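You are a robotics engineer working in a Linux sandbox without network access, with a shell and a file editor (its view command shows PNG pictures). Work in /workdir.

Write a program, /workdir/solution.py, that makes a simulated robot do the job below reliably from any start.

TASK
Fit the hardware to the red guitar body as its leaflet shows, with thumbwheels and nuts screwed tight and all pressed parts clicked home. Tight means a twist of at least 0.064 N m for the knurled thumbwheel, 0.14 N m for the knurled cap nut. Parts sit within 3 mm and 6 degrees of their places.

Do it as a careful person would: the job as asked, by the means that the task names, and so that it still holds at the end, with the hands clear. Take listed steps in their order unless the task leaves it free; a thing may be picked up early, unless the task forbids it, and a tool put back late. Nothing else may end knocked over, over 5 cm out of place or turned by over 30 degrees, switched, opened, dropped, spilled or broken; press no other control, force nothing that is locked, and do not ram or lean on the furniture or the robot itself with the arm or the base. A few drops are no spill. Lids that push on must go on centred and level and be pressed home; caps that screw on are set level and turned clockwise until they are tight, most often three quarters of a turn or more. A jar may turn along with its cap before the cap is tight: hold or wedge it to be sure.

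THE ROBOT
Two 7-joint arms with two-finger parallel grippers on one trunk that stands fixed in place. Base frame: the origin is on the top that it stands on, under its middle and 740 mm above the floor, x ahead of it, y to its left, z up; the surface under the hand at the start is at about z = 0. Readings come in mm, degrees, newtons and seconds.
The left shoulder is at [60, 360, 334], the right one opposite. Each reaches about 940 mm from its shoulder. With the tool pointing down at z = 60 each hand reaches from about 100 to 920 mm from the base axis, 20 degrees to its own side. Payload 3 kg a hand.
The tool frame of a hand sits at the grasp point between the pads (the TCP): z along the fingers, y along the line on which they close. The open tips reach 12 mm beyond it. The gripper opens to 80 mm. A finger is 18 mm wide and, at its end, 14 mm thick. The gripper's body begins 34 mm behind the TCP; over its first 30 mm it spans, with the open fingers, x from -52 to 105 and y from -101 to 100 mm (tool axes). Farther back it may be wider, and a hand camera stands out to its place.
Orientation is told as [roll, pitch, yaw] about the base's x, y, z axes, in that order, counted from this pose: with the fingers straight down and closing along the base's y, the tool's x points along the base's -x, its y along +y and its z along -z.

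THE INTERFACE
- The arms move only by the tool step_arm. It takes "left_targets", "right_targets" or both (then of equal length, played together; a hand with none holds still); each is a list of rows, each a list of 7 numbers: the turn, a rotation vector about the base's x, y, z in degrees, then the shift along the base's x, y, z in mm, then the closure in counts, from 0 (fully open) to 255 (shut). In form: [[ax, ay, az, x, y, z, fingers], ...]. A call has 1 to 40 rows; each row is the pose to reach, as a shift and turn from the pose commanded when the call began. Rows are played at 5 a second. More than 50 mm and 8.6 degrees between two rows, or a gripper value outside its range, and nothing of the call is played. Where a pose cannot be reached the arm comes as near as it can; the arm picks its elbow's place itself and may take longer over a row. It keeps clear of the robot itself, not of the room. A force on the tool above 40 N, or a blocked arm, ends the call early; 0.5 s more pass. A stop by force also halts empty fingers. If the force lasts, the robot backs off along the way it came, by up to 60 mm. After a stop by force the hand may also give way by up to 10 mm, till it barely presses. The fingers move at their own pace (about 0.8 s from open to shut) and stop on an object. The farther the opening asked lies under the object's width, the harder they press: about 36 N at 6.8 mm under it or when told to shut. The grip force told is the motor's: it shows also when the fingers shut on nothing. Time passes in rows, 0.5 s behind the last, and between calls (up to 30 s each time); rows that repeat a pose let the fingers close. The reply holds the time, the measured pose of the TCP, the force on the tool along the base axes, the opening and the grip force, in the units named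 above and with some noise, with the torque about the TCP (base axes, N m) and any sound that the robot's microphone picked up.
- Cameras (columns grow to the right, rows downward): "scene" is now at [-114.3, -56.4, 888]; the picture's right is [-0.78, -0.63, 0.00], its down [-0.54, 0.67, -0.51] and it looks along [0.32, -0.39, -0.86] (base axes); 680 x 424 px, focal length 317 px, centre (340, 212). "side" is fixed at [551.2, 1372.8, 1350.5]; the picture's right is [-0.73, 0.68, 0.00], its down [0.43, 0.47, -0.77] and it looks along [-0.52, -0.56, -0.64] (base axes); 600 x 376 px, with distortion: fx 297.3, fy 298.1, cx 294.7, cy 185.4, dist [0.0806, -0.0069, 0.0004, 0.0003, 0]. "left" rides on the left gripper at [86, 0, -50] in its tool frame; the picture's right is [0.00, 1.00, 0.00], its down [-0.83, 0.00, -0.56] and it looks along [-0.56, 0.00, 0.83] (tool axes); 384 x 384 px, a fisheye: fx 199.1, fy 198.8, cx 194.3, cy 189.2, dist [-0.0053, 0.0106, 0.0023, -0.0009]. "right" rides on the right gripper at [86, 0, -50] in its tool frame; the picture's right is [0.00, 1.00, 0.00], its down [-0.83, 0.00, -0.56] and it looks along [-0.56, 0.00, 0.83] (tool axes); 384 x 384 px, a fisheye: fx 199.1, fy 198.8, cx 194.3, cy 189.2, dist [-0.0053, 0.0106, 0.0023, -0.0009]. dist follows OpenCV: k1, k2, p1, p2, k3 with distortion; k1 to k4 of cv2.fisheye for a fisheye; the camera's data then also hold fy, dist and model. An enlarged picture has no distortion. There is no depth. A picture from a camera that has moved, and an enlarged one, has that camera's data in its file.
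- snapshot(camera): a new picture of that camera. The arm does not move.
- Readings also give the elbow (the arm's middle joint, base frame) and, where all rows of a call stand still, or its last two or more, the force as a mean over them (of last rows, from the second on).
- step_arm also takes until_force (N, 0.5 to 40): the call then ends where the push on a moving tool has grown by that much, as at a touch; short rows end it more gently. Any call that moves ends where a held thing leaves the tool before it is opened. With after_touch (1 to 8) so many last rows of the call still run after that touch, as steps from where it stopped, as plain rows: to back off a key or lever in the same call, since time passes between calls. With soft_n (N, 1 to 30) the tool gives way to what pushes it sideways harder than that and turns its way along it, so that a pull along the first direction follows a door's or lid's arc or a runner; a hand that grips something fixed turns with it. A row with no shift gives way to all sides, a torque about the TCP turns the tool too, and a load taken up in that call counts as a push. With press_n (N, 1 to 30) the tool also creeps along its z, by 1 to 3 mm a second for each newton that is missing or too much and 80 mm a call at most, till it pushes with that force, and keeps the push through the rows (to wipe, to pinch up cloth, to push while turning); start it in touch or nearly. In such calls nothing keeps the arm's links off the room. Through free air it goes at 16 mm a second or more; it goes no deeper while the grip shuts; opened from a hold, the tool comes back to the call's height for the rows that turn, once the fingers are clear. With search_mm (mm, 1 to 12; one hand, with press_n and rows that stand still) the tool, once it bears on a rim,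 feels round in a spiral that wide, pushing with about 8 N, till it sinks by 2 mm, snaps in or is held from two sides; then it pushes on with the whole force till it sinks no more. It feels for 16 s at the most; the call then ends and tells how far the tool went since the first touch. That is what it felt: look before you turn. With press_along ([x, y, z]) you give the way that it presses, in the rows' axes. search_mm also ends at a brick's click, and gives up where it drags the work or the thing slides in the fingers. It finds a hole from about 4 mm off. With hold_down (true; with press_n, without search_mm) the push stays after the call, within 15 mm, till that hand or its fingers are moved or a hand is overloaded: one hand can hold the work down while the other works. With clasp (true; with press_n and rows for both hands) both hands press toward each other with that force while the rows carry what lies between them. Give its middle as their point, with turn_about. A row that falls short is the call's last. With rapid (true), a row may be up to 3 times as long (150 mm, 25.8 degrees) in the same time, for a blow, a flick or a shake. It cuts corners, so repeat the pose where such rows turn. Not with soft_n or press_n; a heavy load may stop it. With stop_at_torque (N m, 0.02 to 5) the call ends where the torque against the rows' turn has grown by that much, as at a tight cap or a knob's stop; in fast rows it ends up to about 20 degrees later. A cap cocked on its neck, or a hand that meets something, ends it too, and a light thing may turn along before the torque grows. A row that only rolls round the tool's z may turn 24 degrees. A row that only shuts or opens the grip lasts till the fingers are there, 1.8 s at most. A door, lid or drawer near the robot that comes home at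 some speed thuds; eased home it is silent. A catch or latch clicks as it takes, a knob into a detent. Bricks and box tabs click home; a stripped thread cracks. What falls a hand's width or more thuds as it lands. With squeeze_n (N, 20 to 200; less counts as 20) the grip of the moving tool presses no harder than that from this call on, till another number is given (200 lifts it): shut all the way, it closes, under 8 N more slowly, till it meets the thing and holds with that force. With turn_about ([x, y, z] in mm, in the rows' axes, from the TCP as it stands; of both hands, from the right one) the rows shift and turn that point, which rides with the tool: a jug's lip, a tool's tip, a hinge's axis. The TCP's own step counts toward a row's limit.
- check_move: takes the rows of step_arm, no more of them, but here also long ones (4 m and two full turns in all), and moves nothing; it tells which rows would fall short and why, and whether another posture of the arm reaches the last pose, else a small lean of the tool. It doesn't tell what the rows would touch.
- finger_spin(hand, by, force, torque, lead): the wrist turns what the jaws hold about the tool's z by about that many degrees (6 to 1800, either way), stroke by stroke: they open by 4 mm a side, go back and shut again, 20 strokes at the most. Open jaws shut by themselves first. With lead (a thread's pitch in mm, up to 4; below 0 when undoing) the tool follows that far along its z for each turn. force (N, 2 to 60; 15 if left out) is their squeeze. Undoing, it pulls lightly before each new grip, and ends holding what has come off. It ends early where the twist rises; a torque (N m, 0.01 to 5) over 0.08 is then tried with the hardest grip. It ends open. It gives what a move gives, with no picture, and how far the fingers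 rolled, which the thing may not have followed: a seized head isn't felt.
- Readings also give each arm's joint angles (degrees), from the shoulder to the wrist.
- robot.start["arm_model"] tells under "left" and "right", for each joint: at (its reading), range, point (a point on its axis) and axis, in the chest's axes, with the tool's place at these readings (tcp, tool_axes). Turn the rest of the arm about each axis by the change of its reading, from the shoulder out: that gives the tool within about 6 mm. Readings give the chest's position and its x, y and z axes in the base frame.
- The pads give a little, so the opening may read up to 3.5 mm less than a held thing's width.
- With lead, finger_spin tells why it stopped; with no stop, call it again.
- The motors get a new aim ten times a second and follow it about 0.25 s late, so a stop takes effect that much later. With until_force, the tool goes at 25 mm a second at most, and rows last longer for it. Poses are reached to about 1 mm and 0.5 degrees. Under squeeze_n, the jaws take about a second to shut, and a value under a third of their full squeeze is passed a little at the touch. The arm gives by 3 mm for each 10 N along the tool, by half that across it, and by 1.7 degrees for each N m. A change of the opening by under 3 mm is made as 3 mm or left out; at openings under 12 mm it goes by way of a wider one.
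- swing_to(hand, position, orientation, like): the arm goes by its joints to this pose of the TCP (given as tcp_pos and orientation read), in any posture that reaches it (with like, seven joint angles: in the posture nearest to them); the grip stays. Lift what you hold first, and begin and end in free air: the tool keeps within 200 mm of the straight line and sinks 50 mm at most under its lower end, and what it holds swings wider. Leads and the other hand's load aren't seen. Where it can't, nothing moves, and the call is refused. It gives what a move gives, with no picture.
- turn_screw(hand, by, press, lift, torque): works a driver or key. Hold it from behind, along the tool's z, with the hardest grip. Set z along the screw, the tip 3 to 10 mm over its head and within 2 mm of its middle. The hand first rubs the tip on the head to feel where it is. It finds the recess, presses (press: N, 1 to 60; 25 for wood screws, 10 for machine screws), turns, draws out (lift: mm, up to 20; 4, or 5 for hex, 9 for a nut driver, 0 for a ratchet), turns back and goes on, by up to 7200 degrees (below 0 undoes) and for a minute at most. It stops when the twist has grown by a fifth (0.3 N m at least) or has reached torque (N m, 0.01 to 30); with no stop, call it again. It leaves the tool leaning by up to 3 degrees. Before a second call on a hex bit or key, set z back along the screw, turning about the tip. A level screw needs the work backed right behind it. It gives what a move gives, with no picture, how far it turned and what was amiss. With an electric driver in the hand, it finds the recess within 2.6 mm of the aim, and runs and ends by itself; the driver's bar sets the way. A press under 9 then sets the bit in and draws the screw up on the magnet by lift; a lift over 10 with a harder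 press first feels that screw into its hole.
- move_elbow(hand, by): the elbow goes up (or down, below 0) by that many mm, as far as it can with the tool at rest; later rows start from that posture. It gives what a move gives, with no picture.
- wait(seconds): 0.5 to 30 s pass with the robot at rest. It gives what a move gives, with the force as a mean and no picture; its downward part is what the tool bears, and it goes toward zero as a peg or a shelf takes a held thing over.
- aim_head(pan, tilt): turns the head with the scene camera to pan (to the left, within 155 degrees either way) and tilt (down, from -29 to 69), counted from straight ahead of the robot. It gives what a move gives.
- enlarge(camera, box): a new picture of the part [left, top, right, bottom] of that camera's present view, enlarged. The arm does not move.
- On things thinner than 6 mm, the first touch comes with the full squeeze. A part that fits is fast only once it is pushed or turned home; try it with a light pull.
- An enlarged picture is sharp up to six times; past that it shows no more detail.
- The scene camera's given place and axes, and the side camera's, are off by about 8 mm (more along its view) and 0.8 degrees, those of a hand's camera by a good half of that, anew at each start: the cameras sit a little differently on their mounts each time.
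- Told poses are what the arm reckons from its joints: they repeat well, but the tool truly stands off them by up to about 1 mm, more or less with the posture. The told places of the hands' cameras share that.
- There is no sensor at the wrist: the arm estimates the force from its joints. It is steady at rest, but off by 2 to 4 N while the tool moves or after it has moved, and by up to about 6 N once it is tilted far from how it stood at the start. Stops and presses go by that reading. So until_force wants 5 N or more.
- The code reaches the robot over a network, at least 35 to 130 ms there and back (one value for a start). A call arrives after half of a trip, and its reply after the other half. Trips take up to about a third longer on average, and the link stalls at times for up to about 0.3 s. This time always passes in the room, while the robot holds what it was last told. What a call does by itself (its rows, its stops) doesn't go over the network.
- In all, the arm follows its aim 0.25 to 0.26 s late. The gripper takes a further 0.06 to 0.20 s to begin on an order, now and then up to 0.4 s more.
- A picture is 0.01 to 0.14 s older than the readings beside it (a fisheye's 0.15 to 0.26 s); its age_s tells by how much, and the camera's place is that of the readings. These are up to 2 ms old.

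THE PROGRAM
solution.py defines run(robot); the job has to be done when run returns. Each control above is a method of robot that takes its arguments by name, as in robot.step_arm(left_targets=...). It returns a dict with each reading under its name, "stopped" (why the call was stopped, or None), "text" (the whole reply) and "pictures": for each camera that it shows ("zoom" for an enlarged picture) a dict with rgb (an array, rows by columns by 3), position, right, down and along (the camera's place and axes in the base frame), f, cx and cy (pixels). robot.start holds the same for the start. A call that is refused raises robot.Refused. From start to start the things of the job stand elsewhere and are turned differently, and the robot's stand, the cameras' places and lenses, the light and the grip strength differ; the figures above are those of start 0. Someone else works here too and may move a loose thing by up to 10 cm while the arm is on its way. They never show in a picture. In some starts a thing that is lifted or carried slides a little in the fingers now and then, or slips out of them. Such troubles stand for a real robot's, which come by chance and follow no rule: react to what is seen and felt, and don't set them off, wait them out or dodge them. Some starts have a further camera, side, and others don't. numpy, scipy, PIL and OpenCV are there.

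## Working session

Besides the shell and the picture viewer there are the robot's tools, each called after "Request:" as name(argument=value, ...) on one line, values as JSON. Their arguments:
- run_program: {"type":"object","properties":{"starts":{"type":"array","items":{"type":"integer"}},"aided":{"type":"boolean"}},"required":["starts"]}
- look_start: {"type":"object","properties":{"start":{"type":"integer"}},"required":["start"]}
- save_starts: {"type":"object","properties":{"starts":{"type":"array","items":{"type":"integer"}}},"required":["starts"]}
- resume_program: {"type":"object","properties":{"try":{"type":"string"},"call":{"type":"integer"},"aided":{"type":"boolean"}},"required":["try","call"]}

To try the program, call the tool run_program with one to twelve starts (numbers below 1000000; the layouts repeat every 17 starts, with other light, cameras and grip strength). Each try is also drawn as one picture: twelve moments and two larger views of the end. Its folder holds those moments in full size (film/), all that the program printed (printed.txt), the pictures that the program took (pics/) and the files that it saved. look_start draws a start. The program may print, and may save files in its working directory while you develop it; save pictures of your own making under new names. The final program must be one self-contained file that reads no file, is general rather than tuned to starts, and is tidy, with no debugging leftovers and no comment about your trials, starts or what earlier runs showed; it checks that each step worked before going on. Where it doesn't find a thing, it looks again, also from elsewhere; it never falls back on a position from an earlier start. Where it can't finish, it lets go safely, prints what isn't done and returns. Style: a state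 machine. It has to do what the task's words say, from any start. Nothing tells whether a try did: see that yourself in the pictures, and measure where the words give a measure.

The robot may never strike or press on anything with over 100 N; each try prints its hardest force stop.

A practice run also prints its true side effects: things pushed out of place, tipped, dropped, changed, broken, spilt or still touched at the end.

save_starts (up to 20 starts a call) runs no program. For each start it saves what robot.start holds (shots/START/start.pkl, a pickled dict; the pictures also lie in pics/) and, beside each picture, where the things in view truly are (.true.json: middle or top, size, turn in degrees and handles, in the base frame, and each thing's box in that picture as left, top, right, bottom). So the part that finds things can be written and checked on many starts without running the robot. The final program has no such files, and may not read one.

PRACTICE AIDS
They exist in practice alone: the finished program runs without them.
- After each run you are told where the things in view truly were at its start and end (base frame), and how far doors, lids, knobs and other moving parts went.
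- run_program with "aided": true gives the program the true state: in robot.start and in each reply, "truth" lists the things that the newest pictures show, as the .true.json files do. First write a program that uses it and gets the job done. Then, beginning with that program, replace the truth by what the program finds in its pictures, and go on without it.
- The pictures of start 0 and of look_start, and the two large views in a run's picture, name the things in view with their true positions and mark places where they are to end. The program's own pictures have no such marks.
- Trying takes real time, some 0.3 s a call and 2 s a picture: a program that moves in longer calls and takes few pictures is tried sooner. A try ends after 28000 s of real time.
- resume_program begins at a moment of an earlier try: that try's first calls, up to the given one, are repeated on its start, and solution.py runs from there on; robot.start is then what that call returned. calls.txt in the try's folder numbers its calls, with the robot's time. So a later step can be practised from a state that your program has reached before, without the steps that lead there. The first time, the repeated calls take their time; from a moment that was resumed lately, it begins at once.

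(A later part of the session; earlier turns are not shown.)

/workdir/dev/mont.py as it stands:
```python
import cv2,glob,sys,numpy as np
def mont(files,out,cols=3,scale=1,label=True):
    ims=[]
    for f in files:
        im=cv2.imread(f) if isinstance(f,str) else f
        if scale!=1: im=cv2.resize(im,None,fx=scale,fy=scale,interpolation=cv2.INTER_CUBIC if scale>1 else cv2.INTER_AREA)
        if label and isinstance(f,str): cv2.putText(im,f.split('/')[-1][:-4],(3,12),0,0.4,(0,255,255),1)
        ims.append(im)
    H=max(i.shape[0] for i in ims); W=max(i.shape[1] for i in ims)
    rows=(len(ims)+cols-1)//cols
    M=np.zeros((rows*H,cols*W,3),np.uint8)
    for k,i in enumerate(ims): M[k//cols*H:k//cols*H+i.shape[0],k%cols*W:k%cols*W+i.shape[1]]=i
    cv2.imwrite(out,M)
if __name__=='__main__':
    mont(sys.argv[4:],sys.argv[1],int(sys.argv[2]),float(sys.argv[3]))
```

```bash
cd /workdir && grep -n "" runs/032_start3/log.txt | sed -n 1,75p | cut -c1-230; awk '/^#?2(0[0-9]|1[0-9]|2[0-5]) /' runs/032_start3/tap.txt | cut -c1-260 | head -40
```

```text
1:  [0 0s cpu0] START 
2:  [5 10s cpu0] FIND_GUITAR 
3:  [32 45s cpu1] SURVEY 
4:   stock: pickg(468,-2,14)1.21 thumb(408,-629,0)1.18 thumb(502,-565,0)1.16* ring(383,-66,14)1.16 tailp(156,-602,0)1.16 ring(364,16,14)1.15 picku(202,-203,0)1.09* jack(361,-605,0)0.95 panel(320,-761,0)0.95 switc(532,-632,0)0.93 k
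5:  [110 144s cpu18] CHOOSE 
6:  [110 144s cpu18] SIGHT thumbwheel [ 501.5 -565.4    0. ]
7:   stock: found [ 501.7 -565.8    0. ] 0
8:  [116 167s cpu18] CHOOSE 
9:  [116 167s cpu18] PLAN thumbwheel [ 501.7 -565.8    0. ]
10:  [116 167s cpu28] LOCATE thumbwheel at [ 502. -566.    0.] right c986 push[-10. -14.  -0.] tilt17 q[-12.  15. -18. 130.  25.  50. -41.]
11:      #121 look_closer d [-0.32  0.05  0.    0.   -0.    0.  ] 1.10
12:      #124 look_closer d [-0.1  -0.08  0.23  0.   -0.    0.  ] 1.10
13:  [124 186s cpu28] NUDGE 
14:  [131 194s cpu28] SIGHT thumbwheel [ 493.6 -577.2    0. ]
15:   stock: found [ 501.7 -565.5    0. ] -0
16:  [135 199s cpu28] CHOOSE 
17:  [135 199s cpu28] PLAN thumbwheel [ 501.7 -565.5    0. ]
18:  [135 199s cpu38] LOCATE thumbwheel at [ 502. -566.    0.] right c774 push[-24. -15.  -0.] tilt19 q[-22.  10.  -4. 139.  42.  28. -74.]
19:      #140 look_closer d [-0.38 -0.09  0.    0.   -0.    0.  ] 1.13
20:      #143 look_closer d [-0.02 -0.08  0.04  0.   -0.   -0.  ] 1.12
21:  [143 219s cpu38] NUDGE 
22:  [155 232s cpu38] SIGHT thumbwheel [ 479.5 -578.6    0. ]
23:   stock: found [ 479.2 -571.5    0. ] -0
24:  [159 238s cpu39] CHOOSE 
25:  [159 238s cpu39] PLAN thumbwheel [ 479.2 -571.5    0. ]
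26:  [159 238s cpu49] LOCATE thumbwheel at [ 479. -572.    0.] right c749 push[-14. -10.  -0.] tilt20 q[-21.  12.  -8. 135.  34.  43. -26.]
27:      #164 look_closer d [ 0.1  -0.21  0.    0.   -0.    0.  ] 1.13
28:  [167 258s cpu50] NUDGE 
29:  [176 268s cpu50] SIGHT thumbwheel [ 466.8 -581.2    0. ]
30:   stock: found [ 475.4 -572.7    0. ] -0
31:  [180 272s cpu50] CHOOSE 
32:  [180 272s cpu50] PLAN thumbwheel [ 475.4 -572.7    0. ]
33:  [180 272s cpu58] LOCATE thumbwheel at [ 475. -573.    0.] right c534 push[-55. -19.  -0.] tilt6 q[-18.  10.  -9. 138.  15.  34. -56.]
34:      #185 look_closer d [-0.17 -0.24  0.    0.   -0.    0.  ] 1.17
35:      #188 look_closer d [-0.18 -0.18  0.73  0.   -0.   -0.  ] 1.08
36:  [188 290s cpu58] NUDGE 
37:  [200 304s cpu58] SIGHT thumbwheel [ 423.1 -591.1    0. ]
38:   stock: found [ 445.5 -572.5    0. ] -0
39:  [204 308s cpu58] CHOOSE 
40:  [204 308s cpu58] PLAN thumbwheel [ 445.5 -572.5    0. ]
41:  [204 308s cpu66] LOCATE thumbwheel at [ 445. -573.    0.] right c474 relay tilt4 q[  -8.    3.  -22.  147.    8.   33. -143.]
42:      #209 look_closer d [ 0.07  0.37  0.    0.    0.   -0.  ] 0.93
43:      #212 look_closer d [ 0.01 -0.05  0.1   0.    0.    0.  ] 1.02
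44:  [212 325s cpu66] PICK 
45:      #221 see_held d [-1.48  0.28 -0.53 -0.01  1.27 -0.  ] 0.99
46:PICK (thumbwheel): the hand does not get up: stopped in row 3 (right hand): the held thing left the tool; the commanded pose is now the measured one
47:  [222 336s cpu66] RECOVER 
48:  [225 339s cpu66] SEEK thumbwheel [ 435.9 -581.     0. ]
49:   stock: found [ 434.1 -575.4    0. ] -0
50:  [232 348s cpu66] CHOOSE 
51:  [232 348s cpu66] PLAN thumbwheel [ 434.1 -575.4    0. ]
52:  [232 348s cpu69] LOCATE thumbwheel at [ 434. -575.    0.] right c449 relay tilt4 q[ -32.    3.    0.  147.    6.   33. -140.]
53:      #237 look_closer d [ 0.36 -0.26 -0.    0.    0.    0.  ] 0.93
54:      #240 look_closer d [-0.09 -0.18  0.38  0.    0.    0.  ] 0.95
55:  [240 360s cpu69] PICK 
56:      #252 see_held d [-0.13  0.27 -0.46  0.    0.24 -0.  ] 0.99
57:PICK (thumbwheel): the hand does not get up: stopped in row 2 (right hand): the force on the tool passed its limit at 40 N (the readings are from after the stop); the commanded pose is now the measured one
58:  [253 372s cpu69] RECOVER 
59:RECOVER (thumbwheel): the hand does not get up: stopped in row 2 (right hand): the force on the tool passed its limit at 40 N (the readings are from after the stop); the commanded pose is now the measured one
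60:  [256 376s cpu69] RECOVER 
61:RECOVER (thumbwheel): the hand does not get up: stopped in row 2 (right hand): the force on the tool passed its limit at 40 N (the readings are from after the stop); the commanded pose is now the measured one
62:  [259 378s cpu69] RECOVER 
63:RECOVER (thumbwheel): the hand does not get up: stopped in row 2 (right hand): the force on the tool passed its limit at 40 N (the readings are from after the stop); the commanded pose is now the measured one
64:  [262 381s cpu69] RECOVER 
65:RECOVER (thumbwheel): the hand does not get up: stopped in row 2 (right hand): the force on the tool passed its limit at 40 N (the readings are from after the stop); the commanded pose is now the measured one
66:  [265 384s cpu69] RECOVER 
67:  [268 387s cpu69] SURVEY 
68:   stock: pickg(468,-3,14)1.23 tailp(156,-602,0)1.22 ring(383,-66,14)1.18 ring(364,16,14)1.15 thumb(408,-629,0)1.14 thumb(435,-578,0)1.11* knob(342,-807,0)1.08* nut(573,1,0)1.00 knob(593,-665,0)0.99 picku(247,21,0)0.99 picku(20
69:  [354 500s cpu92] CHOOSE 
70:  [354 500s cpu92] SIGHT thumbwheel [ 434.6 -577.9    0. ]
71:   stock: found [ 434.7 -578.     0. ] -0
72:  [362 532s cpu92] CHOOSE 
73:  [362 532s cpu92] PLAN thumbwheel [ 434.7 -578.     0. ]
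74:  [362 532s cpu94] LOCATE thumbwheel at [ 435. -578.    0.] right c229 relay tilt7 q[-30.   4.  -2. 146.   9.  36.  37.]
75:  [370 542s cpu94] PICK 
200 304s step_arm right=5x[0.0, 0.0, 0.0, 0.0, 0.0, 123.8, 255.0] -> [446.2, -598.6, 139.7] F[0.3, 0.6, -0.7] gap0.0 q[-24, 5, -9, 145, 14, 32, -61] 
201 306s step_arm right=1x[0, 0, 0, 0, 0, 0, 0] -> [446.2, -598.7, 139.5] F[0.3, 0.7, -0.7] gap80.1 q[-24, 5, -9, 145, 14, 32, -61] 
202 307s swing_to like=[-17.4, 15.1, -8.2, 124.3, -9.1, 62.9, -20.0] -> [481.4, -590.6, 158.9] F[-0.3, -0.6, -0.5] gap80.1 q[-14, 15, -11, 124, -8, 63, -21] 
203 308s wait seconds=0.5 -> [481.4, -590.8, 159.0] F[-0.3, -0.6, -0.4] gap80.1 q[-14, 15, -11, 124, -8, 63, -21] 
204 enlarge camera=right box=[141, 107, 240, 206] 
205 320s swing_to like=[-8.5, 3.5, -22.2, 147.1, 8.4, 33.4, -143.0] -> [436.9, -581.2, 140.6] F[0.9, -0.4, -1.6] gap80.1 q[-17, 3, -14, 147, 8, 33, -142] 
206 321s wait seconds=0.5 -> [437.0, -580.9, 140.5] F[0.8, -0.3, -1.5] gap80.1 q[-17, 3, -14, 147, 7, 33, -142] 
207 322s step_arm right=1x[0, 0, 0, 0, 0, 0, 99] -> [437.0, -580.9, 140.4] F[0.8, -0.3, -1.5] gap49.0 q[-17, 3, -14, 147, 7, 33, -142] 
208 323s wait seconds=0.5 -> [437.0, -580.9, 140.4] F[0.8, -0.3, -1.5] gap49.0 q[-17, 3, -14, 147, 7, 33, -142] 
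209 enlarge camera=right box=[149, 122, 213, 186] 
210 324s step_arm right=3x[0.1, 0.0, 0.1, -0.4, -0.2, -89.9, 99.0] -> [436.9, -581.7, 50.9] F[-1.1, 0.8, 0.4] gap49.0 q[-20, 18, -9, 145, 18, 21, -151] 
211 325s wait seconds=0.5 -> [436.6, -581.5, 50.7] F[-1.3, 0.9, 0.2] gap49.0 q[-20, 18, -9, 145, 18, 21, -151] 
212 enlarge camera=right box=[134, 179, 215, 260] 
213 326s step_arm right=1x[0.1, 0.0, 0.1, 0.0, 0.3, -5.2, 99.0] -> [437.0, -580.9, 45.0] F[-1.1, 0.6, 0.2] gap49.0 q[-20, 19, -8, 145, 19, 20, -151] 
214 327s wait seconds=0.5 -> [437.1, -580.7, 45.1] F[-1.1, 0.7, 0.2] gap49.0 q[-20, 19, -8, 145, 19, 20, -151] 
215 328s step_arm right=1x[0.1, 0.0, 0.1, -0.5, -0.5, 0.4, 99.0] -> [436.6, -581.4, 45.1] F[-1.0, 1.0, -0.2] gap49.0 q[-20, 19, -8, 145, 19, 20, -151] 
216 329s wait seconds=0.5 -> [436.7, -581.4, 45.1] F[-1.0, 1.0, -0.3] gap49.0 q[-20, 19, -8, 145, 19, 20, -151] 
217 331s step_arm right=3x[0.1, 0.0, 0.1, -0.1, 0.2, -29.6, 99.0] until_force=10 -> [435.9, -580.7, 15.8] F[-0.3, 2.5, 0.5] gap49.0 q[-22, 24, -6, 144, 21, 16, -153] 
218 332s wait seconds=0.5 -> [435.9, -580.7, 15.9] F[-0.3, 2.4, 0.5] gap49.0 q[-22, 24, -6, 144, 21, 16, -153] 
219 334s step_arm right=1x[0, 0, 0, 0, 0, 0, 255] -> [436.0, -580.7, 16.0] F[-0.6, 2.6, 1.3] gap18.5 q[-22, 24, -6, 144, 21, 16, -154] 
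220 335s wait seconds=0.5 -> [436.0, -580.7, 16.0] F[-0.6, 2.6, 1.4] gap18.5 q[-22, 24, -6, 144, 21, 16, -154] 
221 enlarge camera=right box=[158, 228, 222, 292] 
222 336s step_arm right=5x[0.0, 0.0, 0.0, 0.0, 0.0, 124.0, 255.0] -> [435.9, -581.0, 71.3] F[0.1, 0.8, -0.9] gap0.0 q[-20, 15, -10, 146, 16, 23, -149] stopped in row 3: the held thing left the tool
223 337s wait seconds=0.5 -> [436.0, -581.1, 71.3] F[-0.1, 0.6, -0.6] gap0.0 q[-20, 15, -10, 146, 16, 23, -149] 
224 338s step_arm right=1x[0, 0, 0, 0, 0, 0, 99] -> [436.0, -581.1, 71.3] F[-0.1, 0.6, -0.6] gap48.7 q[-20, 15, -10, 146, 16, 23, -149] 
225 339s step_arm right=3x[0.0, 0.0, 0.0, 0.0, 0.0, 68.7, 99.0] -> [435.4, -580.8, 140.4] F[0.2, 0.5, -0.4] gap48.7 q[-18, 3, -13, 147, 8, 33, -143] 
```

View /workdir/runs/032_start3/film.png

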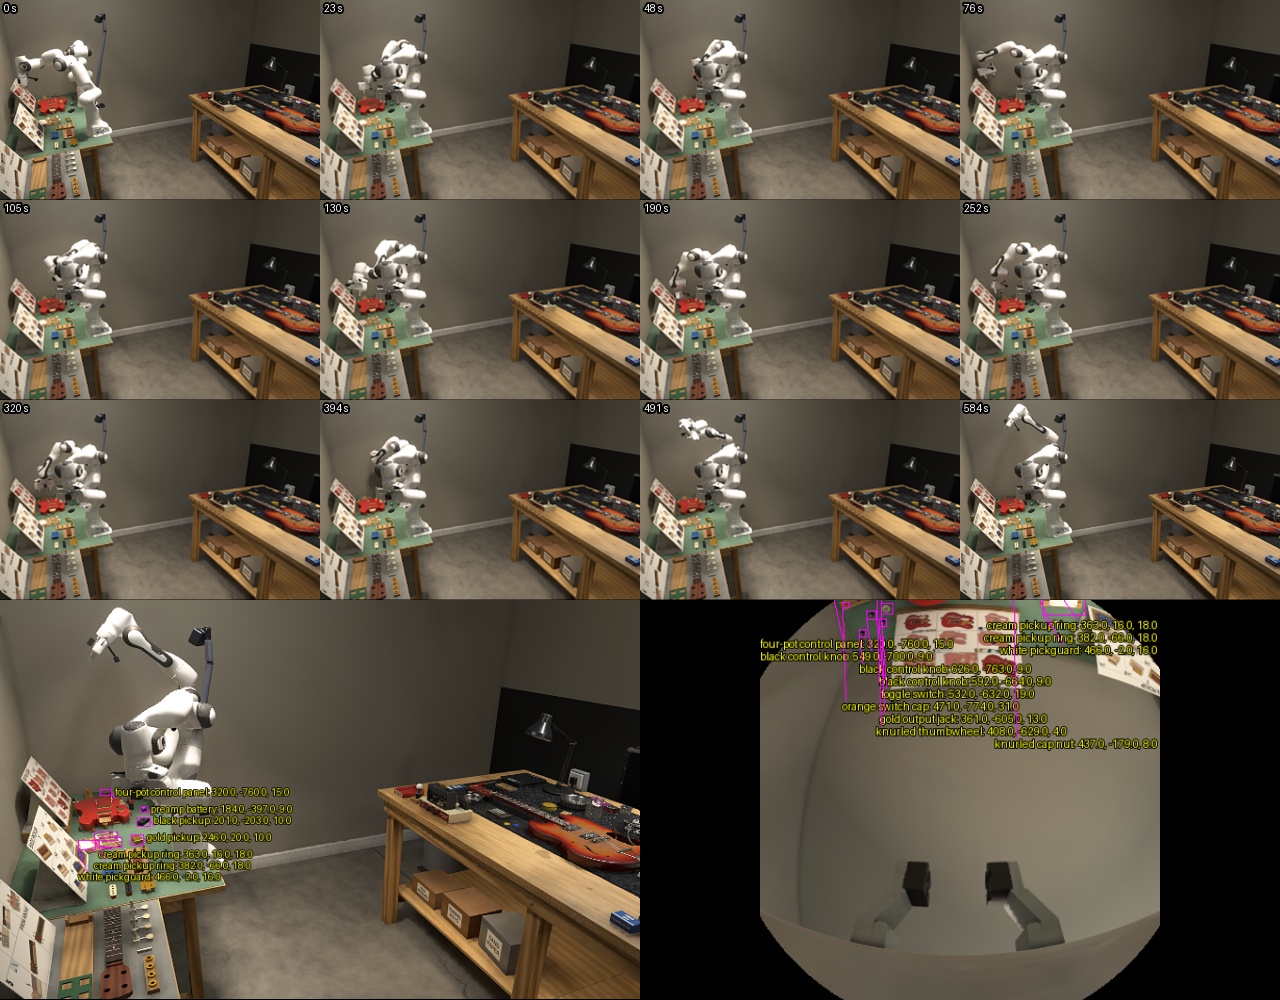

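```bash
cd /workdir && awk '/^(24[0-9]|25[0-9]|26[0-9]|37[0-9]|38[0-9]|39[0-9]) /' runs/032_start3/tap.txt | cut -c1-250; awk '/^(12[0-9]|130) /' runs/032_start3/tap.txt | cut -c1-250
```

```text
240 enlarge camera=right box=[149, 179, 230, 260] 
241 361s step_arm right=1x[-0.1, 0.1, -0.3, 0.2, -0.5, -4.9, 166.0] -> [436.1, -582.0, 45.6] F[0.1, 0.8, 0.2] gap27.7 q[-31, 19, 1, 146, 9, 19, -142] 
242 362s wait seconds=0.5 -> [435.8, -582.2, 45.8] F[-0.3, 0.9, 0.4] gap27.7 q[-31, 19, 1, 146, 9, 19, -143] 
243 363s step_arm right=1x[0.2, -0.0, 0.0, -0.3, 0.4, -0.4, 166.0] -> [435.8, -582.2, 45.8] F[-0.2, 0.9, 0.4] gap27.7 q[-31, 19, 1, 146, 9, 19, -143] 
244 364s wait seconds=0.5 -> [435.8, -582.2, 45.8] F[-0.2, 1.0, 0.4] gap27.7 q[-31, 19, 1, 146, 9, 19, -143] 
245 365s step_arm right=1x[0.2, -0.0, 0.0, -0.3, 0.4, -0.4, 166.0] -> [435.4, -581.2, 44.6] F[-0.1, 0.3, 0.0] gap27.7 q[-32, 19, 2, 146, 10, 19, -143] 
246 366s wait seconds=0.5 -> [435.4, -581.3, 44.7] F[0.0, 0.3, 0.0] gap27.7 q[-32, 19, 2, 146, 10, 19, -143] 
247 366s step_arm right=1x[-0.2, 0.1, 0.1, 0.1, -0.5, 0.7, 166.0] -> [434.8, -582.2, 45.7] F[-0.1, 0.7, -0.2] gap27.7 q[-32, 19, 2, 146, 10, 19, -144] 
248 368s step_arm right=4x[-0.2, 0.1, 0.1, 0.7, 0.4, -30.3, 166.0] until_force=10 -> [435.6, -581.7, 15.3] F[0.1, 1.2, 0.8] gap27.7 q[-32, 24, 2, 144, 9, 15, -143] 
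249 369s wait seconds=0.5 -> [435.5, -581.5, 15.2] F[-0.1, 1.2, 1.0] gap27.7 q[-32, 24, 2, 144, 9, 15, -143] 
250 370s step_arm right=1x[0, 0, 0, 0, 0, 0, 255] -> [435.5, -581.5, 15.1] F[-0.1, 1.1, 1.1] gap18.5 q[-32, 24, 2, 144, 9, 15, -143] 
251 371s wait seconds=0.5 -> [435.5, -581.5, 15.1] F[0.0, 1.2, 1.0] gap18.5 q[-32, 24, 2, 144, 9, 15, -143] 
252 enlarge camera=right box=[158, 230, 222, 294] 
253 372s step_arm right=5x[0.0, 0.0, 0.0, 0.0, 0.0, 124.9, 255.0] -> [434.6, -580.9, 23.9] F[0.5, 0.7, 0.4] gap0.0 q[-32, 23, 2, 145, 9, 16, -142] stopped in row 2: the force on the tool passed its limit at 40 N (the readings are from after the stop)
254 374s wait seconds=0.5 -> [434.7, -581.0, 23.7] F[0.5, 0.7, 0.3] gap0.0 q[-32, 23, 2, 145, 9, 16, -142] 
255 375s step_arm right=1x[0, 0, 0, 0, 0, 0, 166] -> [434.6, -581.0, 23.6] F[0.5, 0.8, 0.3] gap28.0 q[-32, 23, 2, 145, 9, 16, -142] 
256 376s step_arm right=4x[0.0, 0.0, 0.0, 0.0, 0.0, 116.4, 166.0] -> [434.3, -580.5, 26.6] F[-0.1, 1.1, -0.3] gap28.0 q[-32, 22, 2, 145, 9, 16, -142] stopped in row 2: the force on the tool passed its limit at 40 N (the readings are from after the st
257 376s wait seconds=0.5 -> [434.2, -580.6, 26.4] F[0.0, 1.0, -0.2] gap28.0 q[-32, 22, 2, 145, 9, 16, -142] 
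258 377s step_arm right=1x[0, 0, 0, 0, 0, 0, 166] -> [434.2, -580.6, 26.4] F[0.0, 1.0, -0.2] gap28.0 q[-32, 22, 2, 145, 9, 16, -142] 
259 378s step_arm right=4x[0.0, 0.0, 0.0, 0.0, 0.0, 113.6, 166.0] -> [433.7, -580.7, 30.8] F[-0.2, 0.1, -1.2] gap28.0 q[-32, 21, 2, 146, 9, 16, -142] stopped in row 2: the force on the tool passed its limit at 40 N (the readings are from after the st
260 379s wait seconds=0.5 -> [433.6, -580.7, 30.6] F[0.1, -0.6, -0.4] gap28.0 q[-32, 21, 2, 146, 9, 16, -142] 
261 380s step_arm right=1x[0, 0, 0, 0, 0, 0, 166] -> [433.6, -580.7, 30.6] F[0.1, -0.5, -0.4] gap28.0 q[-32, 21, 2, 146, 9, 16, -142] 
262 381s step_arm right=4x[0.0, 0.0, 0.0, 0.0, 0.0, 109.4, 166.0] -> [433.2, -580.7, 44.2] F[0.0, -0.3, -0.3] gap28.0 q[-32, 19, 2, 146, 8, 18, -142] stopped in row 2: the force on the tool passed its limit at 40 N (the readings are from after the st
263 382s wait seconds=0.5 -> [433.0, -581.1, 43.8] F[0.1, -0.3, -0.2] gap28.0 q[-32, 19, 2, 146, 8, 18, -142] 
264 383s step_arm right=1x[0, 0, 0, 0, 0, 0, 166] -> [433.1, -581.1, 43.8] F[0.2, -0.3, -0.2] gap28.0 q[-32, 19, 2, 146, 8, 18, -142] 
265 384s step_arm right=4x[0.0, 0.0, 0.0, 0.0, 0.0, 96.2, 166.0] -> [432.7, -580.5, 46.7] F[0.1, 0.3, -1.8] gap28.0 q[-32, 18, 1, 146, 8, 19, -142] stopped in row 2: the force on the tool passed its limit at 40 N (the readings are from after the stop
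266 385s wait seconds=0.5 -> [432.5, -580.8, 45.7] F[0.0, 0.2, -1.8] gap28.0 q[-32, 19, 2, 146, 8, 19, -142] 
267 385s step_arm right=1x[0, 0, 0, 0, 0, 0, 166] -> [432.5, -580.8, 45.7] F[-0.1, 0.3, -1.7] gap28.0 q[-32, 19, 2, 146, 8, 19, -142] 
268 387s step_arm right=4x[0.0, 0.0, 0.0, 0.0, 0.0, 94.3, 166.0] -> [432.2, -580.7, 140.7] F[-0.8, 0.4, -1.4] gap28.0 q[-32, 2, 0, 148, 6, 33, -139] 
269 388s step_arm right=1x[0, 0, 0, 0, 0, 0, 0] -> [432.3, -580.7, 140.6] F[-1.0, 0.4, -1.6] gap80.1 q[-32, 2, 0, 148, 6, 33, -139] 
370 enlarge camera=right box=[149, 177, 231, 259] 
371 543s step_arm right=1x[-0.2, 0.1, 0.0, 0.0, 0.1, -5.1, 166.0] -> [436.6, -583.3, 44.1] F[-0.5, -0.5, -0.2] gap28.3 q[-29, 20, -2, 144, 15, 22, 32] 
372 544s wait seconds=0.5 -> [436.6, -583.2, 44.0] F[-0.5, -0.6, -0.2] gap28.3 q[-29, 20, -2, 144, 15, 22, 32] 
373 545s step_arm right=1x[0.2, -0.1, -0.0, -0.6, -0.4, 0.1, 166.0] -> [435.7, -584.2, 44.0] F[-0.9, -0.4, -0.5] gap28.3 q[-30, 20, -1, 144, 16, 23, 31] 
374 546s wait seconds=0.5 -> [435.9, -583.7, 44.1] F[-0.7, -0.6, -0.3] gap28.3 q[-30, 20, -1, 144, 16, 23, 31] 
375 548s step_arm right=4x[-0.2, 0.1, -0.1, 0.1, 0.1, -30.0, 166.0] until_force=10 -> [435.8, -583.1, 14.1] F[0.4, 0.9, 0.3] gap28.3 q[-30, 25, 0, 142, 18, 19, 29] 
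376 549s wait seconds=0.5 -> [435.8, -583.0, 14.2] F[0.3, 0.9, 0.3] gap28.3 q[-30, 25, 0, 142, 18, 19, 29] 
377 550s step_arm right=1x[0, 0, 0, 0, 0, 0, 255] -> [435.6, -583.6, 14.1] F[0.5, 1.2, 0.3] gap18.5 q[-30, 25, 0, 143, 17, 19, 30] 
378 551s wait seconds=0.5 -> [435.6, -583.6, 14.1] F[0.5, 1.2, 0.3] gap18.5 q[-30, 25, 0, 143, 17, 19, 30] 
379 enlarge camera=right box=[156, 219, 223, 286] 
380 553s step_arm right=5x[0.0, 0.0, 0.0, 0.0, 0.0, 125.9, 255.0] -> [435.2, -583.2, 139.9] F[-0.7, 1.2, -2.4] gap18.5 q[-26, 4, -5, 146, 9, 36, 37] 
381 555s swing_to like=[-68.3, -7.3, -20.1, 159.1, -0.6, 34.9, 19.0] -> [78.6, -716.7, 140.2] F[0.4, -0.5, -1.7] gap18.5 q[-65, -8, -24, 159, -2, 35, 20] 
382 556s wait seconds=0.5 -> [79.1, -716.8, 140.0] F[0.6, -0.4, -1.7] gap18.5 q[-65, -8, -24, 159, -2, 35, 20] 
383 enlarge camera=right box=[156, 219, 223, 286] 
384 558s step_arm right=6x[38.7, -11.6, -0.2, -1.4, -4.8, -121.1, 255.0] -> [80.0, -708.0, 94.7] F[0.2, 0.9, -1.3] gap18.5 q[-63, 7, -25, 151, 13, 45, 6] the right wrist leant on something, up to 70 N / hardest press of base, trunk or arm so far: 47 
385 559s step_arm right=2x[0.0, 0.0, 0.0, 0.0, 0.0, 45.3, 255.0] -> [79.8, -707.6, 139.9] F[0.9, 0.9, -1.4] gap18.5 q[-63, -2, -27, 151, 7, 52, 12] hardest press of base, trunk or arm so far: 47 N
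386 572s step_arm right=40x[0.0, 0.0, 0.0, 0.0, 0.0, -118.1, 255.0] until_force=8 -> [79.9, -708.3, 21.7] F[0.1, 2.0, -1.1] gap18.5 q[-65, 21, -20, 148, 26, 36, -3] hardest press of base, trunk or arm so far: 47 N
387 573s step_arm right=4x[0.0, 0.1, 0.0, -0.1, 0.7, -11.7, 255.0] until_force=8 -> [79.9, -708.1, 17.7] F[0.0, 0.9, 0.1] gap18.5 q[-65, 22, -20, 148, 27, 36, -4] hardest press of base, trunk or arm so far: 47 N / stopped in row 4: the force on the t
388 574s wait seconds=0.5 -> [80.0, -708.2, 17.8] F[0.0, 0.9, 0.0] gap18.5 q[-65, 22, -20, 148, 27, 36, -4] hardest press of base, trunk or arm so far: 47 N
389 575s step_arm right=1x[0, 0, 0, 0, 0, 0, 166] -> [80.0, -708.2, 17.8] F[0.0, 0.9, 0.2] gap28.3 q[-65, 22, -20, 148, 27, 36, -4] hardest press of base, trunk or arm so far: 47 N
390 577s step_arm right=5x[0.0, 0.0, 0.0, 0.0, 0.0, 122.2, 166.0] -> [79.5, -707.1, 140.2] F[-0.4, 0.5, -2.3] gap28.3 q[-61, -2, -29, 151, 7, 52, 12] hardest press of base, trunk or arm so far: 47 N
391 578s swing_to like=[-56.2, -17.5, -7.7, 150.4, 16.8, 65.8, -7.3] -> [256.4, -645.0, 241.1] F[0.8, 1.1, -0.4] gap28.3 q[-54, -18, -9, 150, 16, 66, -7] hardest press of base, trunk or arm so far: 47 N
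392 581s swing_to like=[-28.1, -31.2, -3.9, 122.7, 8.4, 77.9, -3.7] -> [427.0, -560.9, 534.1] F[0.4, 1.2, 1.0] gap28.3 q[-28, -31, -4, 123, 8, 78, -4] hardest press of base, trunk or arm so far: 47 N
393 583s swing_to like=[0.0, -45.0, 0.0, 95.0, 0.0, 90.0, 0.0] -> [337.9, -359.8, 823.1] F[-0.1, 1.7, 0.3] gap28.3 q[0, -45, 0, 95, 0, 90, 0] hardest press of base, trunk or arm so far: 47 N
394 584s wait seconds=0.5 -> [337.7, -359.8, 823.2] F[-0.1, 1.6, 0.3] gap28.3 q[0, -45, 0, 95, 0, 90, 0] hardest press of base, trunk or arm so far: 47 N
120 184s wait seconds=0.5 -> [501.8, -585.0, 140.4] F[1.1, -0.5, -0.3] gap0.0 q[-14, 15, -17, 130, 24, 50, -40] 
121 enlarge camera=right box=[139, 133, 203, 197] 
122 185s step_arm right=3x[-0.1, -0.1, 0.2, -0.4, 0.4, -85.0, 255.0] -> [501.0, -584.7, 55.4] F[0.4, -0.4, -0.7] gap0.0 q[-16, 26, -13, 128, 32, 41, -47] 
123 186s wait seconds=0.5 -> [500.9, -584.7, 55.3] F[0.2, -0.5, -1.1] gap0.0 q[-16, 26, -13, 128, 31, 41, -48] 
124 enlarge camera=right box=[158, 173, 235, 250] 
125 187s step_arm right=1x[-0.1, -0.1, -0.4, 0.4, 0.0, -4.9, 255.0] -> [500.9, -584.6, 50.2] F[0.6, -0.8, -0.5] gap0.0 q[-16, 27, -13, 128, 32, 40, -48] 
126 188s wait seconds=0.5 -> [501.0, -584.6, 50.5] F[0.6, -0.7, -0.5] gap0.0 q[-16, 27, -13, 128, 32, 40, -48] 
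127 190s step_arm right=4x[-0.1, -0.1, 0.1, 0.3, -0.1, -30.1, 255.0] until_force=10 -> [501.9, -584.6, 20.5] F[1.3, -0.2, -0.2] gap0.0 q[-18, 31, -11, 127, 34, 38, -50] 
128 191s wait seconds=0.5 -> [501.8, -584.6, 20.7] F[1.3, -0.3, -0.2] gap0.0 q[-18, 31, -11, 127, 34, 38, -50] 
129 192s step_arm right=4x[0.0, 0.0, 0.0, -9.6, -13.6, -0.0, 255.0] until_force=12 -> [491.8, -598.1, 20.5] F[0.9, 0.0, -0.9] gap0.0 q[-19, 31, -12, 127, 34, 38, -51] 
130 193s step_arm right=1x[0.0, 0.0, 0.0, 1.2, 1.6, 0.0, 255.0] -> [493.7, -596.3, 20.4] F[0.5, -0.3, -0.5] gap0.0 q[-19, 31, -12, 127, 34, 38, -51] 
```

```bash
cd /workdir && sed -n 75,86p runs/032_start3/log.txt | cut -c1-200; ls runs/032_start3/ | tr '\n' ' '; grep "^384 " runs/032_start3/tap.txt; cd runs/032_start3; python3 ../../dev/mont.py /workdir/pics/m.png 3 0.6 o0212* o0221* o0240* o0252* o0379* o0383*
```

```text
  [370 542s cpu94] PICK 
      #379 see_held d [-0.09 -0.01 -0.1   0.    0.03 -0.  ] 0.04
  [380 553s cpu94] SET_DOWN 
      #383 see_held d [  6.02   0.3    0.35  -0.01 -40.45   0.  ] 1.04
SET_DOWN (thumbwheel): the move fell short: stopped in row 4 (right hand): the arm was blocked (hand on something outside); the commanded pose is now the measured one
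  [384 558s cpu94] RECOVER 
  [385 559s cpu94] SET_DOWN 
SET_DOWN (thumbwheel): there is no free place for it
  [385 559s cpu94] RECOVER 
  [385 559s cpu94] SET_DOWN 
SET_DOWN (thumbwheel): there is no free place for it
  [385 559s cpu94] RECOVER 
calls.txt film film.png log.txt o0121_look_closer.jpg o0124_look_closer.jpg o0140_look_closer.jpg o0143_look_closer.jpg o0164_look_closer.jpg o0185_look_closer.jpg o0188_look_closer.jpg o0209_look_closer.jpg o0212_look_closer.jpg o0221_see_held.jpg o0237_look_closer.jpg o0240_look_closer.jpg o0252_see_held.jpg o0379_see_held.jpg o0383_see_held.jpg pics printed.txt s0032.pkl s0110.pkl s0116.pkl s0131.pkl s0135.pkl s0155.pkl s0159.pkl s0176.pkl s0180.pkl s0200.pkl s0204.pkl s0225.pkl s0232.pkl s0268.pkl s0354.pkl s0362.pkl solution.py tap.txt 384 558s step_arm right=6x[38.7, -11.6, -0.2, -1.4, -4.8, -121.1, 255.0] -> [80.0, -708.0, 94.7] F[0.2, 0.9, -1.3] gap18.5 q[-63, 7, -25, 151, 13, 45, 6] the right wrist leant on something, up to 70 N / hardest press of base, trunk or arm so far: 47 N / stopped in row 4: the arm was blocked (hand on something outside)
```

View /workdir/pics/m.png

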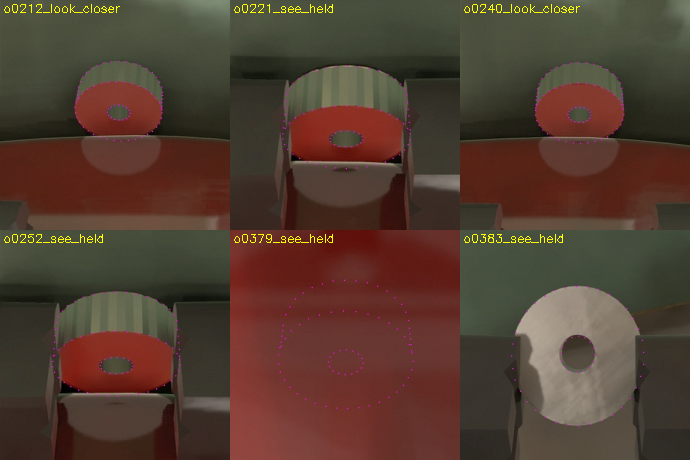

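```bash
cd /workdir && grep -A16 "SIGHT battery" runs/032_start0/log.txt | head -24 | cut -c1-200; echo; sed -n '/SIGHT thumbwheel/,/SET_DOWN/p' runs/032_start5/log.txt | cut -c1-200 | head -20;  sed -n '/SIGHT cap nut/,$p' runs/032_start5/log.txt | cut -c1-170 | grep -v CHOOSE | head -70; grep -n "efus" runs/032_start5/tap.txt | cut -c1-330 | head
```

```text
  [218 319s cpu26] SIGHT battery [ 187.3 -374.     0. ]
   stock: found [ 188.2 -373.7    0. ] 99
  [222 324s cpu26] CHOOSE 
  [222 324s cpu26] PLAN battery [ 188.2 -373.7    0. ]
  [222 324s cpu28] LOCATE battery at [ 188. -374.    0.] left c313 relay tilt10 q[ 57.  53.  24.  72.  -9.  59. -86.]
      #250 look_closer d [ 0.26  0.26 -0.    0.   -0.   -1.86] 0.82
      #253 look_closer d [ 0.03  1.39 -1.75 -0.   -0.    0.25] 0.04
  [253 377s cpu29] PICK 
PICK (battery): the fingers shut to 0.0 mm
  [258 383s cpu29] RECOVER 
  [261 388s cpu29] SEEK battery [ 187.6 -373.9    0. ]
   stock: found [ 183.8 -282.7    0. ] 97
  [273 404s cpu29] CHOOSE 
  [273 404s cpu29] SIGHT battery [ 183.8 -282.7    0. ]
   stock: found [ 184.1 -282.6    0. ] 98
  [277 409s cpu29] CHOOSE 
  [277 409s cpu29] PLAN battery [ 184.1 -282.6    0. ]
  [277 409s cpu31] LOCATE battery at [ 184. -283.    0.] right c216 relay tilt38 q[ 23. -10.  -7. 162.   7.  65.   7.]
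      #282 look_closer d [-0.1   0.16 -0.   -0.   -0.   -0.42] 0.86
      #285 look_closer d [-0.08  0.02 -0.03 -0.   -0.   -0.11] 0.80
  [285 418s cpu31] PICK 
      #292 see_held d [ 0.74  2.13  1.78 -0.09 -2.75 -2.2 ] 0.75
  [293 428s cpu31] SET_DOWN 
      #296 see_held d [ 0.61 -0.13 -0.85 -0.06  2.34 -1.18] 0.98

  [113 147s cpu18] SIGHT thumbwheel [ 210.2 -315.9    0. ]
   stock: found [ 210.  -315.3    0. ] -0
  [117 166s cpu18] CHOOSE 
  [117 166s cpu18] PLAN thumbwheel [ 210.  -315.3    0. ]
  [117 166s cpu21] LOCATE thumbwheel at [ 210. -315.    0.] left c293 relay tilt1 q[  57.   44.   23.   85.  -18.   55. -113.]
LOCATE (thumbwheel): the left arm cannot swing there
  [149 216s cpu21] RECOVER 
  [151 218s cpu21] SEEK thumbwheel [ 210.  -315.3    0. ]
   stock: found [ 210. -316.    0.] 0
  [164 236s cpu22] CHOOSE 
  [164 236s cpu22] PLAN thumbwheel [ 210. -316.    0.]
  [164 236s cpu24] LOCATE thumbwheel at [ 210. -316.    0.] left c382 relay tilt0 q[  59.   39.   18.   92.  -14.   51. -101.]
      #175 look_closer d [ 0.33 -0.26  0.   -0.    0.    0.  ] 1.19
  [178 258s cpu24] PICK 
      #190 see_held d [-0.22  0.05 -0.22 -0.01 -0.13 -0.  ] -0.00
  [191 271s cpu24] SET_DOWN 
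  [245 349s cpu29] SIGHT cap nut [ 519.  -260.8    0. ]
   stock: found [ 519.2 -260.9    0. ] -0
  [251 357s cpu29] PLAN cap nut [ 519.2 -260.9    0. ]
  [251 357s cpu37] LOCATE cap nut at [ 519. -261.    0.] right c1102 push[ 8. 16. -0.] tilt13 q[  7.   4.   5. 152.  -8.  10.  22.]
      #257 look_closer d [-0.49 -0.35 -0.    0.    0.   -0.  ] 0.80
  [260 375s cpu37] NUDGE 
NUDGE (cap nut): the hand did not get down to it
  [269 384s cpu37] RECOVER 
  [271 386s cpu37] SEEK cap nut [ 519.1 -260.9    0. ]
   stock: found [ 519.  -260.4    0. ] 0
  [279 397s cpu37] PLAN cap nut [ 519.  -260.4    0. ]
  [279 397s cpu45] LOCATE cap nut at [ 519. -260.    0.] right c1146 push[ 0. 22. -0.] tilt13 q[  7.   5.   5. 152.   5.  10.   1.]
      #284 look_closer d [-0.1  -0.41 -0.    0.    0.   -0.  ] 0.82
  [287 416s cpu45] NUDGE 
NUDGE (cap nut): the hand did not get down to it
  [291 421s cpu45] RECOVER 
  [293 424s cpu45] SEEK cap nut [ 519.3 -260.4    0. ]
   stock: found [ 519.4 -260.6    0. ] 0
  [300 433s cpu45] PLAN cap nut [ 519.4 -260.6    0. ]
  [300 433s cpu54] LOCATE cap nut at [ 519. -261.    0.] right c1398 push[11. 18. -0.] tilt15 q[  7.   6.  10. 152.  -2.   6.  19.]
      #306 look_closer d [-0.33 -0.31 -0.    0.    0.   -0.  ] 0.81
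  [309 453s cpu54] NUDGE 
  [321 466s cpu54] SIGHT cap nut [ 528.7 -246.4    0. ]
   stock: found [ 528.1 -246.9    0. ] -0
  [326 471s cpu54] PLAN cap nut [ 528.1 -246.9    0. ]
  [326 471s cpu63] LOCATE cap nut at [ 528. -247.    0.] right c1381 push[-0.  9.  0.] tilt11 q[ 12.   6.   3. 149. -15.  14.  28.]
      #332 look_closer d [ 0.02 -0.23 -0.    0.    0.    0.  ] 0.81
  [335 490s cpu63] NUDGE 
  [342 498s cpu63] SIGHT cap nut [ 527.5 -239.4    0. ]
   stock: found [ 528.1 -239.3    0. ] 0
  [346 504s cpu63] PLAN cap nut [ 528.1 -239.3    0. ]
  [346 504s cpu71] LOCATE cap nut at [ 528. -239.    0.] right c1416 push[-2. 15. -0.] tilt13 q[  3.   6.   9. 149. -25.  14.  34.]
      #351 look_closer d [ 0.3  -0.32 -0.    0.    0.   -0.  ] 0.89
  [354 523s cpu71] NUDGE 
  [366 536s cpu71] SIGHT cap nut [ 525.7 -226.1    0. ]
   stock: found [ 527.9 -239.     0. ] 0
  [370 542s cpu71] PLAN cap nut [ 527.9 -239.     0. ]
  [370 542s cpu79] LOCATE cap nut at [ 528. -239.    0.] right c1455 push[-3. 16. -0.] tilt14 q[ 14.   8.   4. 149.  -4.   9.  22.]
      #375 look_closer d [-0.22 -0.45 -0.    0.    0.   -0.  ] 0.78
  [378 558s cpu79] NUDGE 
NUDGE (cap nut): the hand did not get down to it
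  [384 565s cpu79] RECOVER 
  [386 567s cpu79] SEEK cap nut [ 528.1 -239.     0. ]
   stock: found [ 528.5 -238.8    0. ] 0
  [394 579s cpu79] PLAN cap nut [ 528.5 -238.8    0. ]
  [394 579s cpu87] PLAN cap nut [ 528.5 -238.8    0. ]
  [394 579s cpu95] SIGHT cap nut [555.8 -15.5   0. ]
   stock: found [555.5 -15.9   0. ] 0
  [398 598s cpu95] PLAN cap nut [555.5 -15.9   0. ]
  [398 598s cpu96] LOCATE cap nut at [556. -16.   0.] right c72 relay tilt7 q[ 36.  27.   0. 110.  -6.  49. -35.]
      #404 look_closer d [ 0.03 -0.15 -0.   -0.    0.   -0.  ] 0.92
      #407 look_closer d [ 0.04  0.04 -0.22 -0.    0.   -0.  ] 0.79
  [407 612s cpu97] PICK 
      #419 see_held d [ 0.38  0.9  -0.1  -0.03  1.61 -0.  ] 0.58
  [420 625s cpu97] SET_DOWN 
      #423 see_held d [ 0.77 -0.04 -0.56  0.06  0.46  0.  ] 1.04
  [428 637s cpu97] SIGHT knob [ 254.6 -476.3    0. ]
   stock: found [ 254.8 -476.4    0. ] 0
  [433 644s cpu97] PLAN knob [ 254.8 -476.4    0. ]
  [433 644s cpu99] LOCATE knob at [ 255. -476.    0.] right c184 relay tilt25 q[ -12.  -22.  -38.  170.    1.   49. -146.]
      #438 look_closer d [-0.26  0.01  0.    0.   -0.    0.  ] 0.92
      #441 look_closer d [-0.02 -0.69  0.74  0.   -0.    0.  ] 0.61
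  [441 656s cpu99] PICK 
      #453 see_held d [ 0.34  0.77 -0.86 -0.02 -0.12  0.  ] 0.71
  [454 670s cpu99] SET_DOWN 
      #458 see_held d [ 0.01 -0.02  0.08 -0.1  -1.14  0.  ] 0.60
  [463 682s cpu99] LOCATE tailpiece at [ 185. -602.    0.] right c282 square tilt0 q[-116.  -59.   77.  172.   73.   61. -119.]
      #469 look_closer d [-0.16 -0.42  0.   -0.   -0.   -0.5 ] 1.22
      #472 look_closer d [ 0.06 -0.27  0.23 -0.    0.    0.1 ] 1.22
  [472 690s cpu100] PICK 
```

```bash
cd /workdir && awk '/^(11[7-9]|1[2-4][0-9]) /' runs/032_start5/tap.txt | grep -v "wait\|enlarge" | cut -c1-250; awk '/^(26[0-9]|28[89]|29[01]|38[0-4]) /' runs/032_start5/tap.txt | grep -v "wait\|enlarge" | cut -c1-280
```

```text
118 170s swing_to like=[-0.8, -27.4, -0.0, 128.2, 4.6, 76.9, -5.2] -> [477.4, -351.5, 459.4] F[-0.1, 0.5, -0.2] gap80.0 q[-2, -27, 1, 128, 5, 77, -6] 
119 172s swing_to like=[0.0, -45.0, 0.0, 95.0, 0.0, 90.0, 0.0] -> [337.0, -360.0, 823.8] F[1.2, -1.4, -2.2] gap80.0 q[0, -45, 0, 95, 0, 90, 0] 
121 175s swing_to like=[-23.0, -12.9, 4.2, 119.1, -0.8, 75.5, 22.0] -> [516.1, 517.5, 422.8] F[1.3, 1.7, 0.0] gap80.0 q[-23, -13, 4, 119, -1, 76, 22] 
122 178s swing_to like=[14.5, 14.3, 9.6, 93.2, -0.9, 76.2, 43.0] -> [632.6, 111.7, 372.9] F[0.1, 0.6, -0.3] gap80.0 q[12, 14, 12, 93, -2, 76, 43] 
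123 180s swing_to like=[52.0, 41.5, 15.1, 67.2, -1.0, 76.8, 64.0] -> [379.7, -296.8, 271.3] F[1.3, 2.3, -1.7] gap80.0 q[52, 42, 15, 67, -1, 77, 64] 
126 185s swing_to like=[62.8, 35.6, 0.2, 88.4, -0.2, 56.1, -17.0] -> [380.0, -266.6, 190.4] F[0.2, -0.9, -1.2] gap80.0 q[63, 35, 0, 89, 0, 56, -18] 
129 189s swing_to like=[51.4, 53.0, 30.9, 69.6, -28.4, 69.2, -107.3] -> [302.1, -338.4, 154.3] F[0.8, 1.5, 0.3] gap80.0 q[52, 53, 31, 70, -28, 69, -107] 
130 192s swing_to like=[39.5, 70.6, 62.2, 50.6, -57.3, 82.6, -197.0] -> [379.9, -356.9, 189.9] F[1.3, 0.1, -0.4] gap80.0 q[40, 69, 58, 51, -54, 81, -198] 
133 195s swing_to like=[51.8, 50.7, 30.6, 68.8, -31.3, 67.1, -168.8] -> [316.3, -353.0, 190.2] F[0.8, -0.3, -1.0] gap80.0 q[52, 51, 31, 69, -31, 67, -169] 
134 196s swing_to like=[63.0, 32.3, 2.7, 86.9, -9.0, 53.0, -140.0] -> [379.7, -296.9, 250.4] F[1.8, 0.2, -1.0] gap80.0 q[61, 32, 5, 87, -10, 53, -139] 
137 200s swing_to like=[60.6, 38.5, 8.1, 74.6, -16.1, 69.1, -77.0] -> [379.5, -296.9, 250.0] F[0.1, 0.8, -0.2] gap80.0 q[60, 39, 9, 74, -16, 69, -77] 
140 205s swing_to like=[57.3, 33.5, 5.2, 96.9, -3.7, 49.8, 64.0] -> [379.5, -236.7, 159.8] F[1.2, 0.3, -0.3] gap80.0 q[58, 34, 4, 97, -3, 50, 64] 
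143 208s swing_to like=[62.8, 54.7, 7.6, 59.9, -6.8, 65.8, 70.0] -> [359.8, -357.0, 159.3] F[1.9, 1.4, 0.8] gap80.0 q[64, 55, 6, 59, -6, 66, 70] 
146 212s swing_to like=[60.1, 49.6, 14.6, 72.3, -11.9, 60.6, -21.8] -> [312.5, -343.5, 145.2] F[2.2, 0.4, -1.5] gap80.0 q[60, 50, 15, 72, -13, 60, -21] 
147 214s swing_to like=[58.1, 46.9, 19.0, 78.9, -15.3, 57.6, -67.2] -> [281.2, -336.2, 140.9] F[-0.5, -0.6, -0.4] gap80.0 q[57, 47, 20, 79, -16, 58, -67] 
148 215s swing_to like=[57.0, 45.6, 21.4, 82.2, -17.1, 56.3, -90.0] -> [265.0, -331.9, 139.9] F[2.4, 1.5, -0.6] gap80.0 q[57, 46, 21, 82, -17, 56, -90] 
149 216s swing_to like=[56.8, 44.9, 22.1, 83.7, -17.6, 55.6, -101.4] -> [257.4, -329.3, 139.4] F[1.0, 0.0, 0.3] gap80.0 q[57, 45, 22, 84, -18, 55, -101] 
261 376s step_arm right=1x[-0.0, -0.1, -0.1, -0.3, 0.5, -5.7, 255.0] -> [513.4, -254.1, 54.1] F[1.8, -2.5, 0.7] gap0.0 q[16, 21, -5, 149, -15, -3, 28] 
263 378s step_arm right=1x[-0.0, -0.1, -0.1, 0.6, -0.1, 0.5, 255.0] -> [514.5, -254.5, 54.3] F[1.4, -2.0, 0.6] gap0.0 q[15, 21, -5, 149, -15, -3, 28] 
265 379s step_arm right=1x[-0.0, -0.1, -0.1, -0.5, 0.4, 0.4, 255.0] -> [514.1, -253.6, 55.4] F[0.5, -1.8, -0.2] gap0.0 q[16, 20, -5, 149, -15, -3, 28] 
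267 381s step_arm right=1x[-0.0, -0.1, -0.1, -0.1, -0.4, -0.6, 255.0] -> [513.5, -254.4, 54.4] F[0.9, -2.2, 0.7] gap0.0 q[17, 21, -6, 150, -15, -4, 29] 
268 383s step_arm right=3x[0.1, 0.2, 0.4, 0.5, 0.3, -29.7, 255.0] until_force=10 -> [514.1, -253.4, 27.2] F[-2.1, -0.3, 5.6] gap0.0 q[18, 26, -7, 148, -15, -7, 29] 
288 417s step_arm right=1x[0.3, -0.2, 0.0, 0.0, 0.2, -5.4, 255.0] -> [519.7, -261.9, 54.9] F[-1.0, -1.0, -0.4] gap0.0 q[6, 21, 5, 149, 1, -4, 3] 
290 420s step_arm right=3x[-0.2, 0.0, 0.1, 0.0, -0.1, -29.5, 255.0] until_force=10 -> [520.1, -262.3, 28.9] F[-0.1, 0.5, -0.9] gap0.0 q[7, 26, 4, 148, 1, -7, 3] stopped in row 3: the force on the tool changed by as much as was asked
381 561s step_arm right=1x[0.0, -0.2, -0.1, -0.4, -0.3, -0.2, 62.0] -> [523.4, -197.4, 58.3] F[-0.4, -0.5, -1.6] gap61.0 q[18, 22, -1, 146, -9, -3, 26] 
383 564s step_arm right=3x[0.0, -0.2, -0.1, 0.0, 0.2, -30.0, 62.0] until_force=10 -> [523.4, -197.1, 31.2] F[-1.5, 0.1, 0.6] gap61.0 q[20, 27, -3, 145, -9, -7, 26] stopped in row 3: the force on the tool changed by as much as was asked
```

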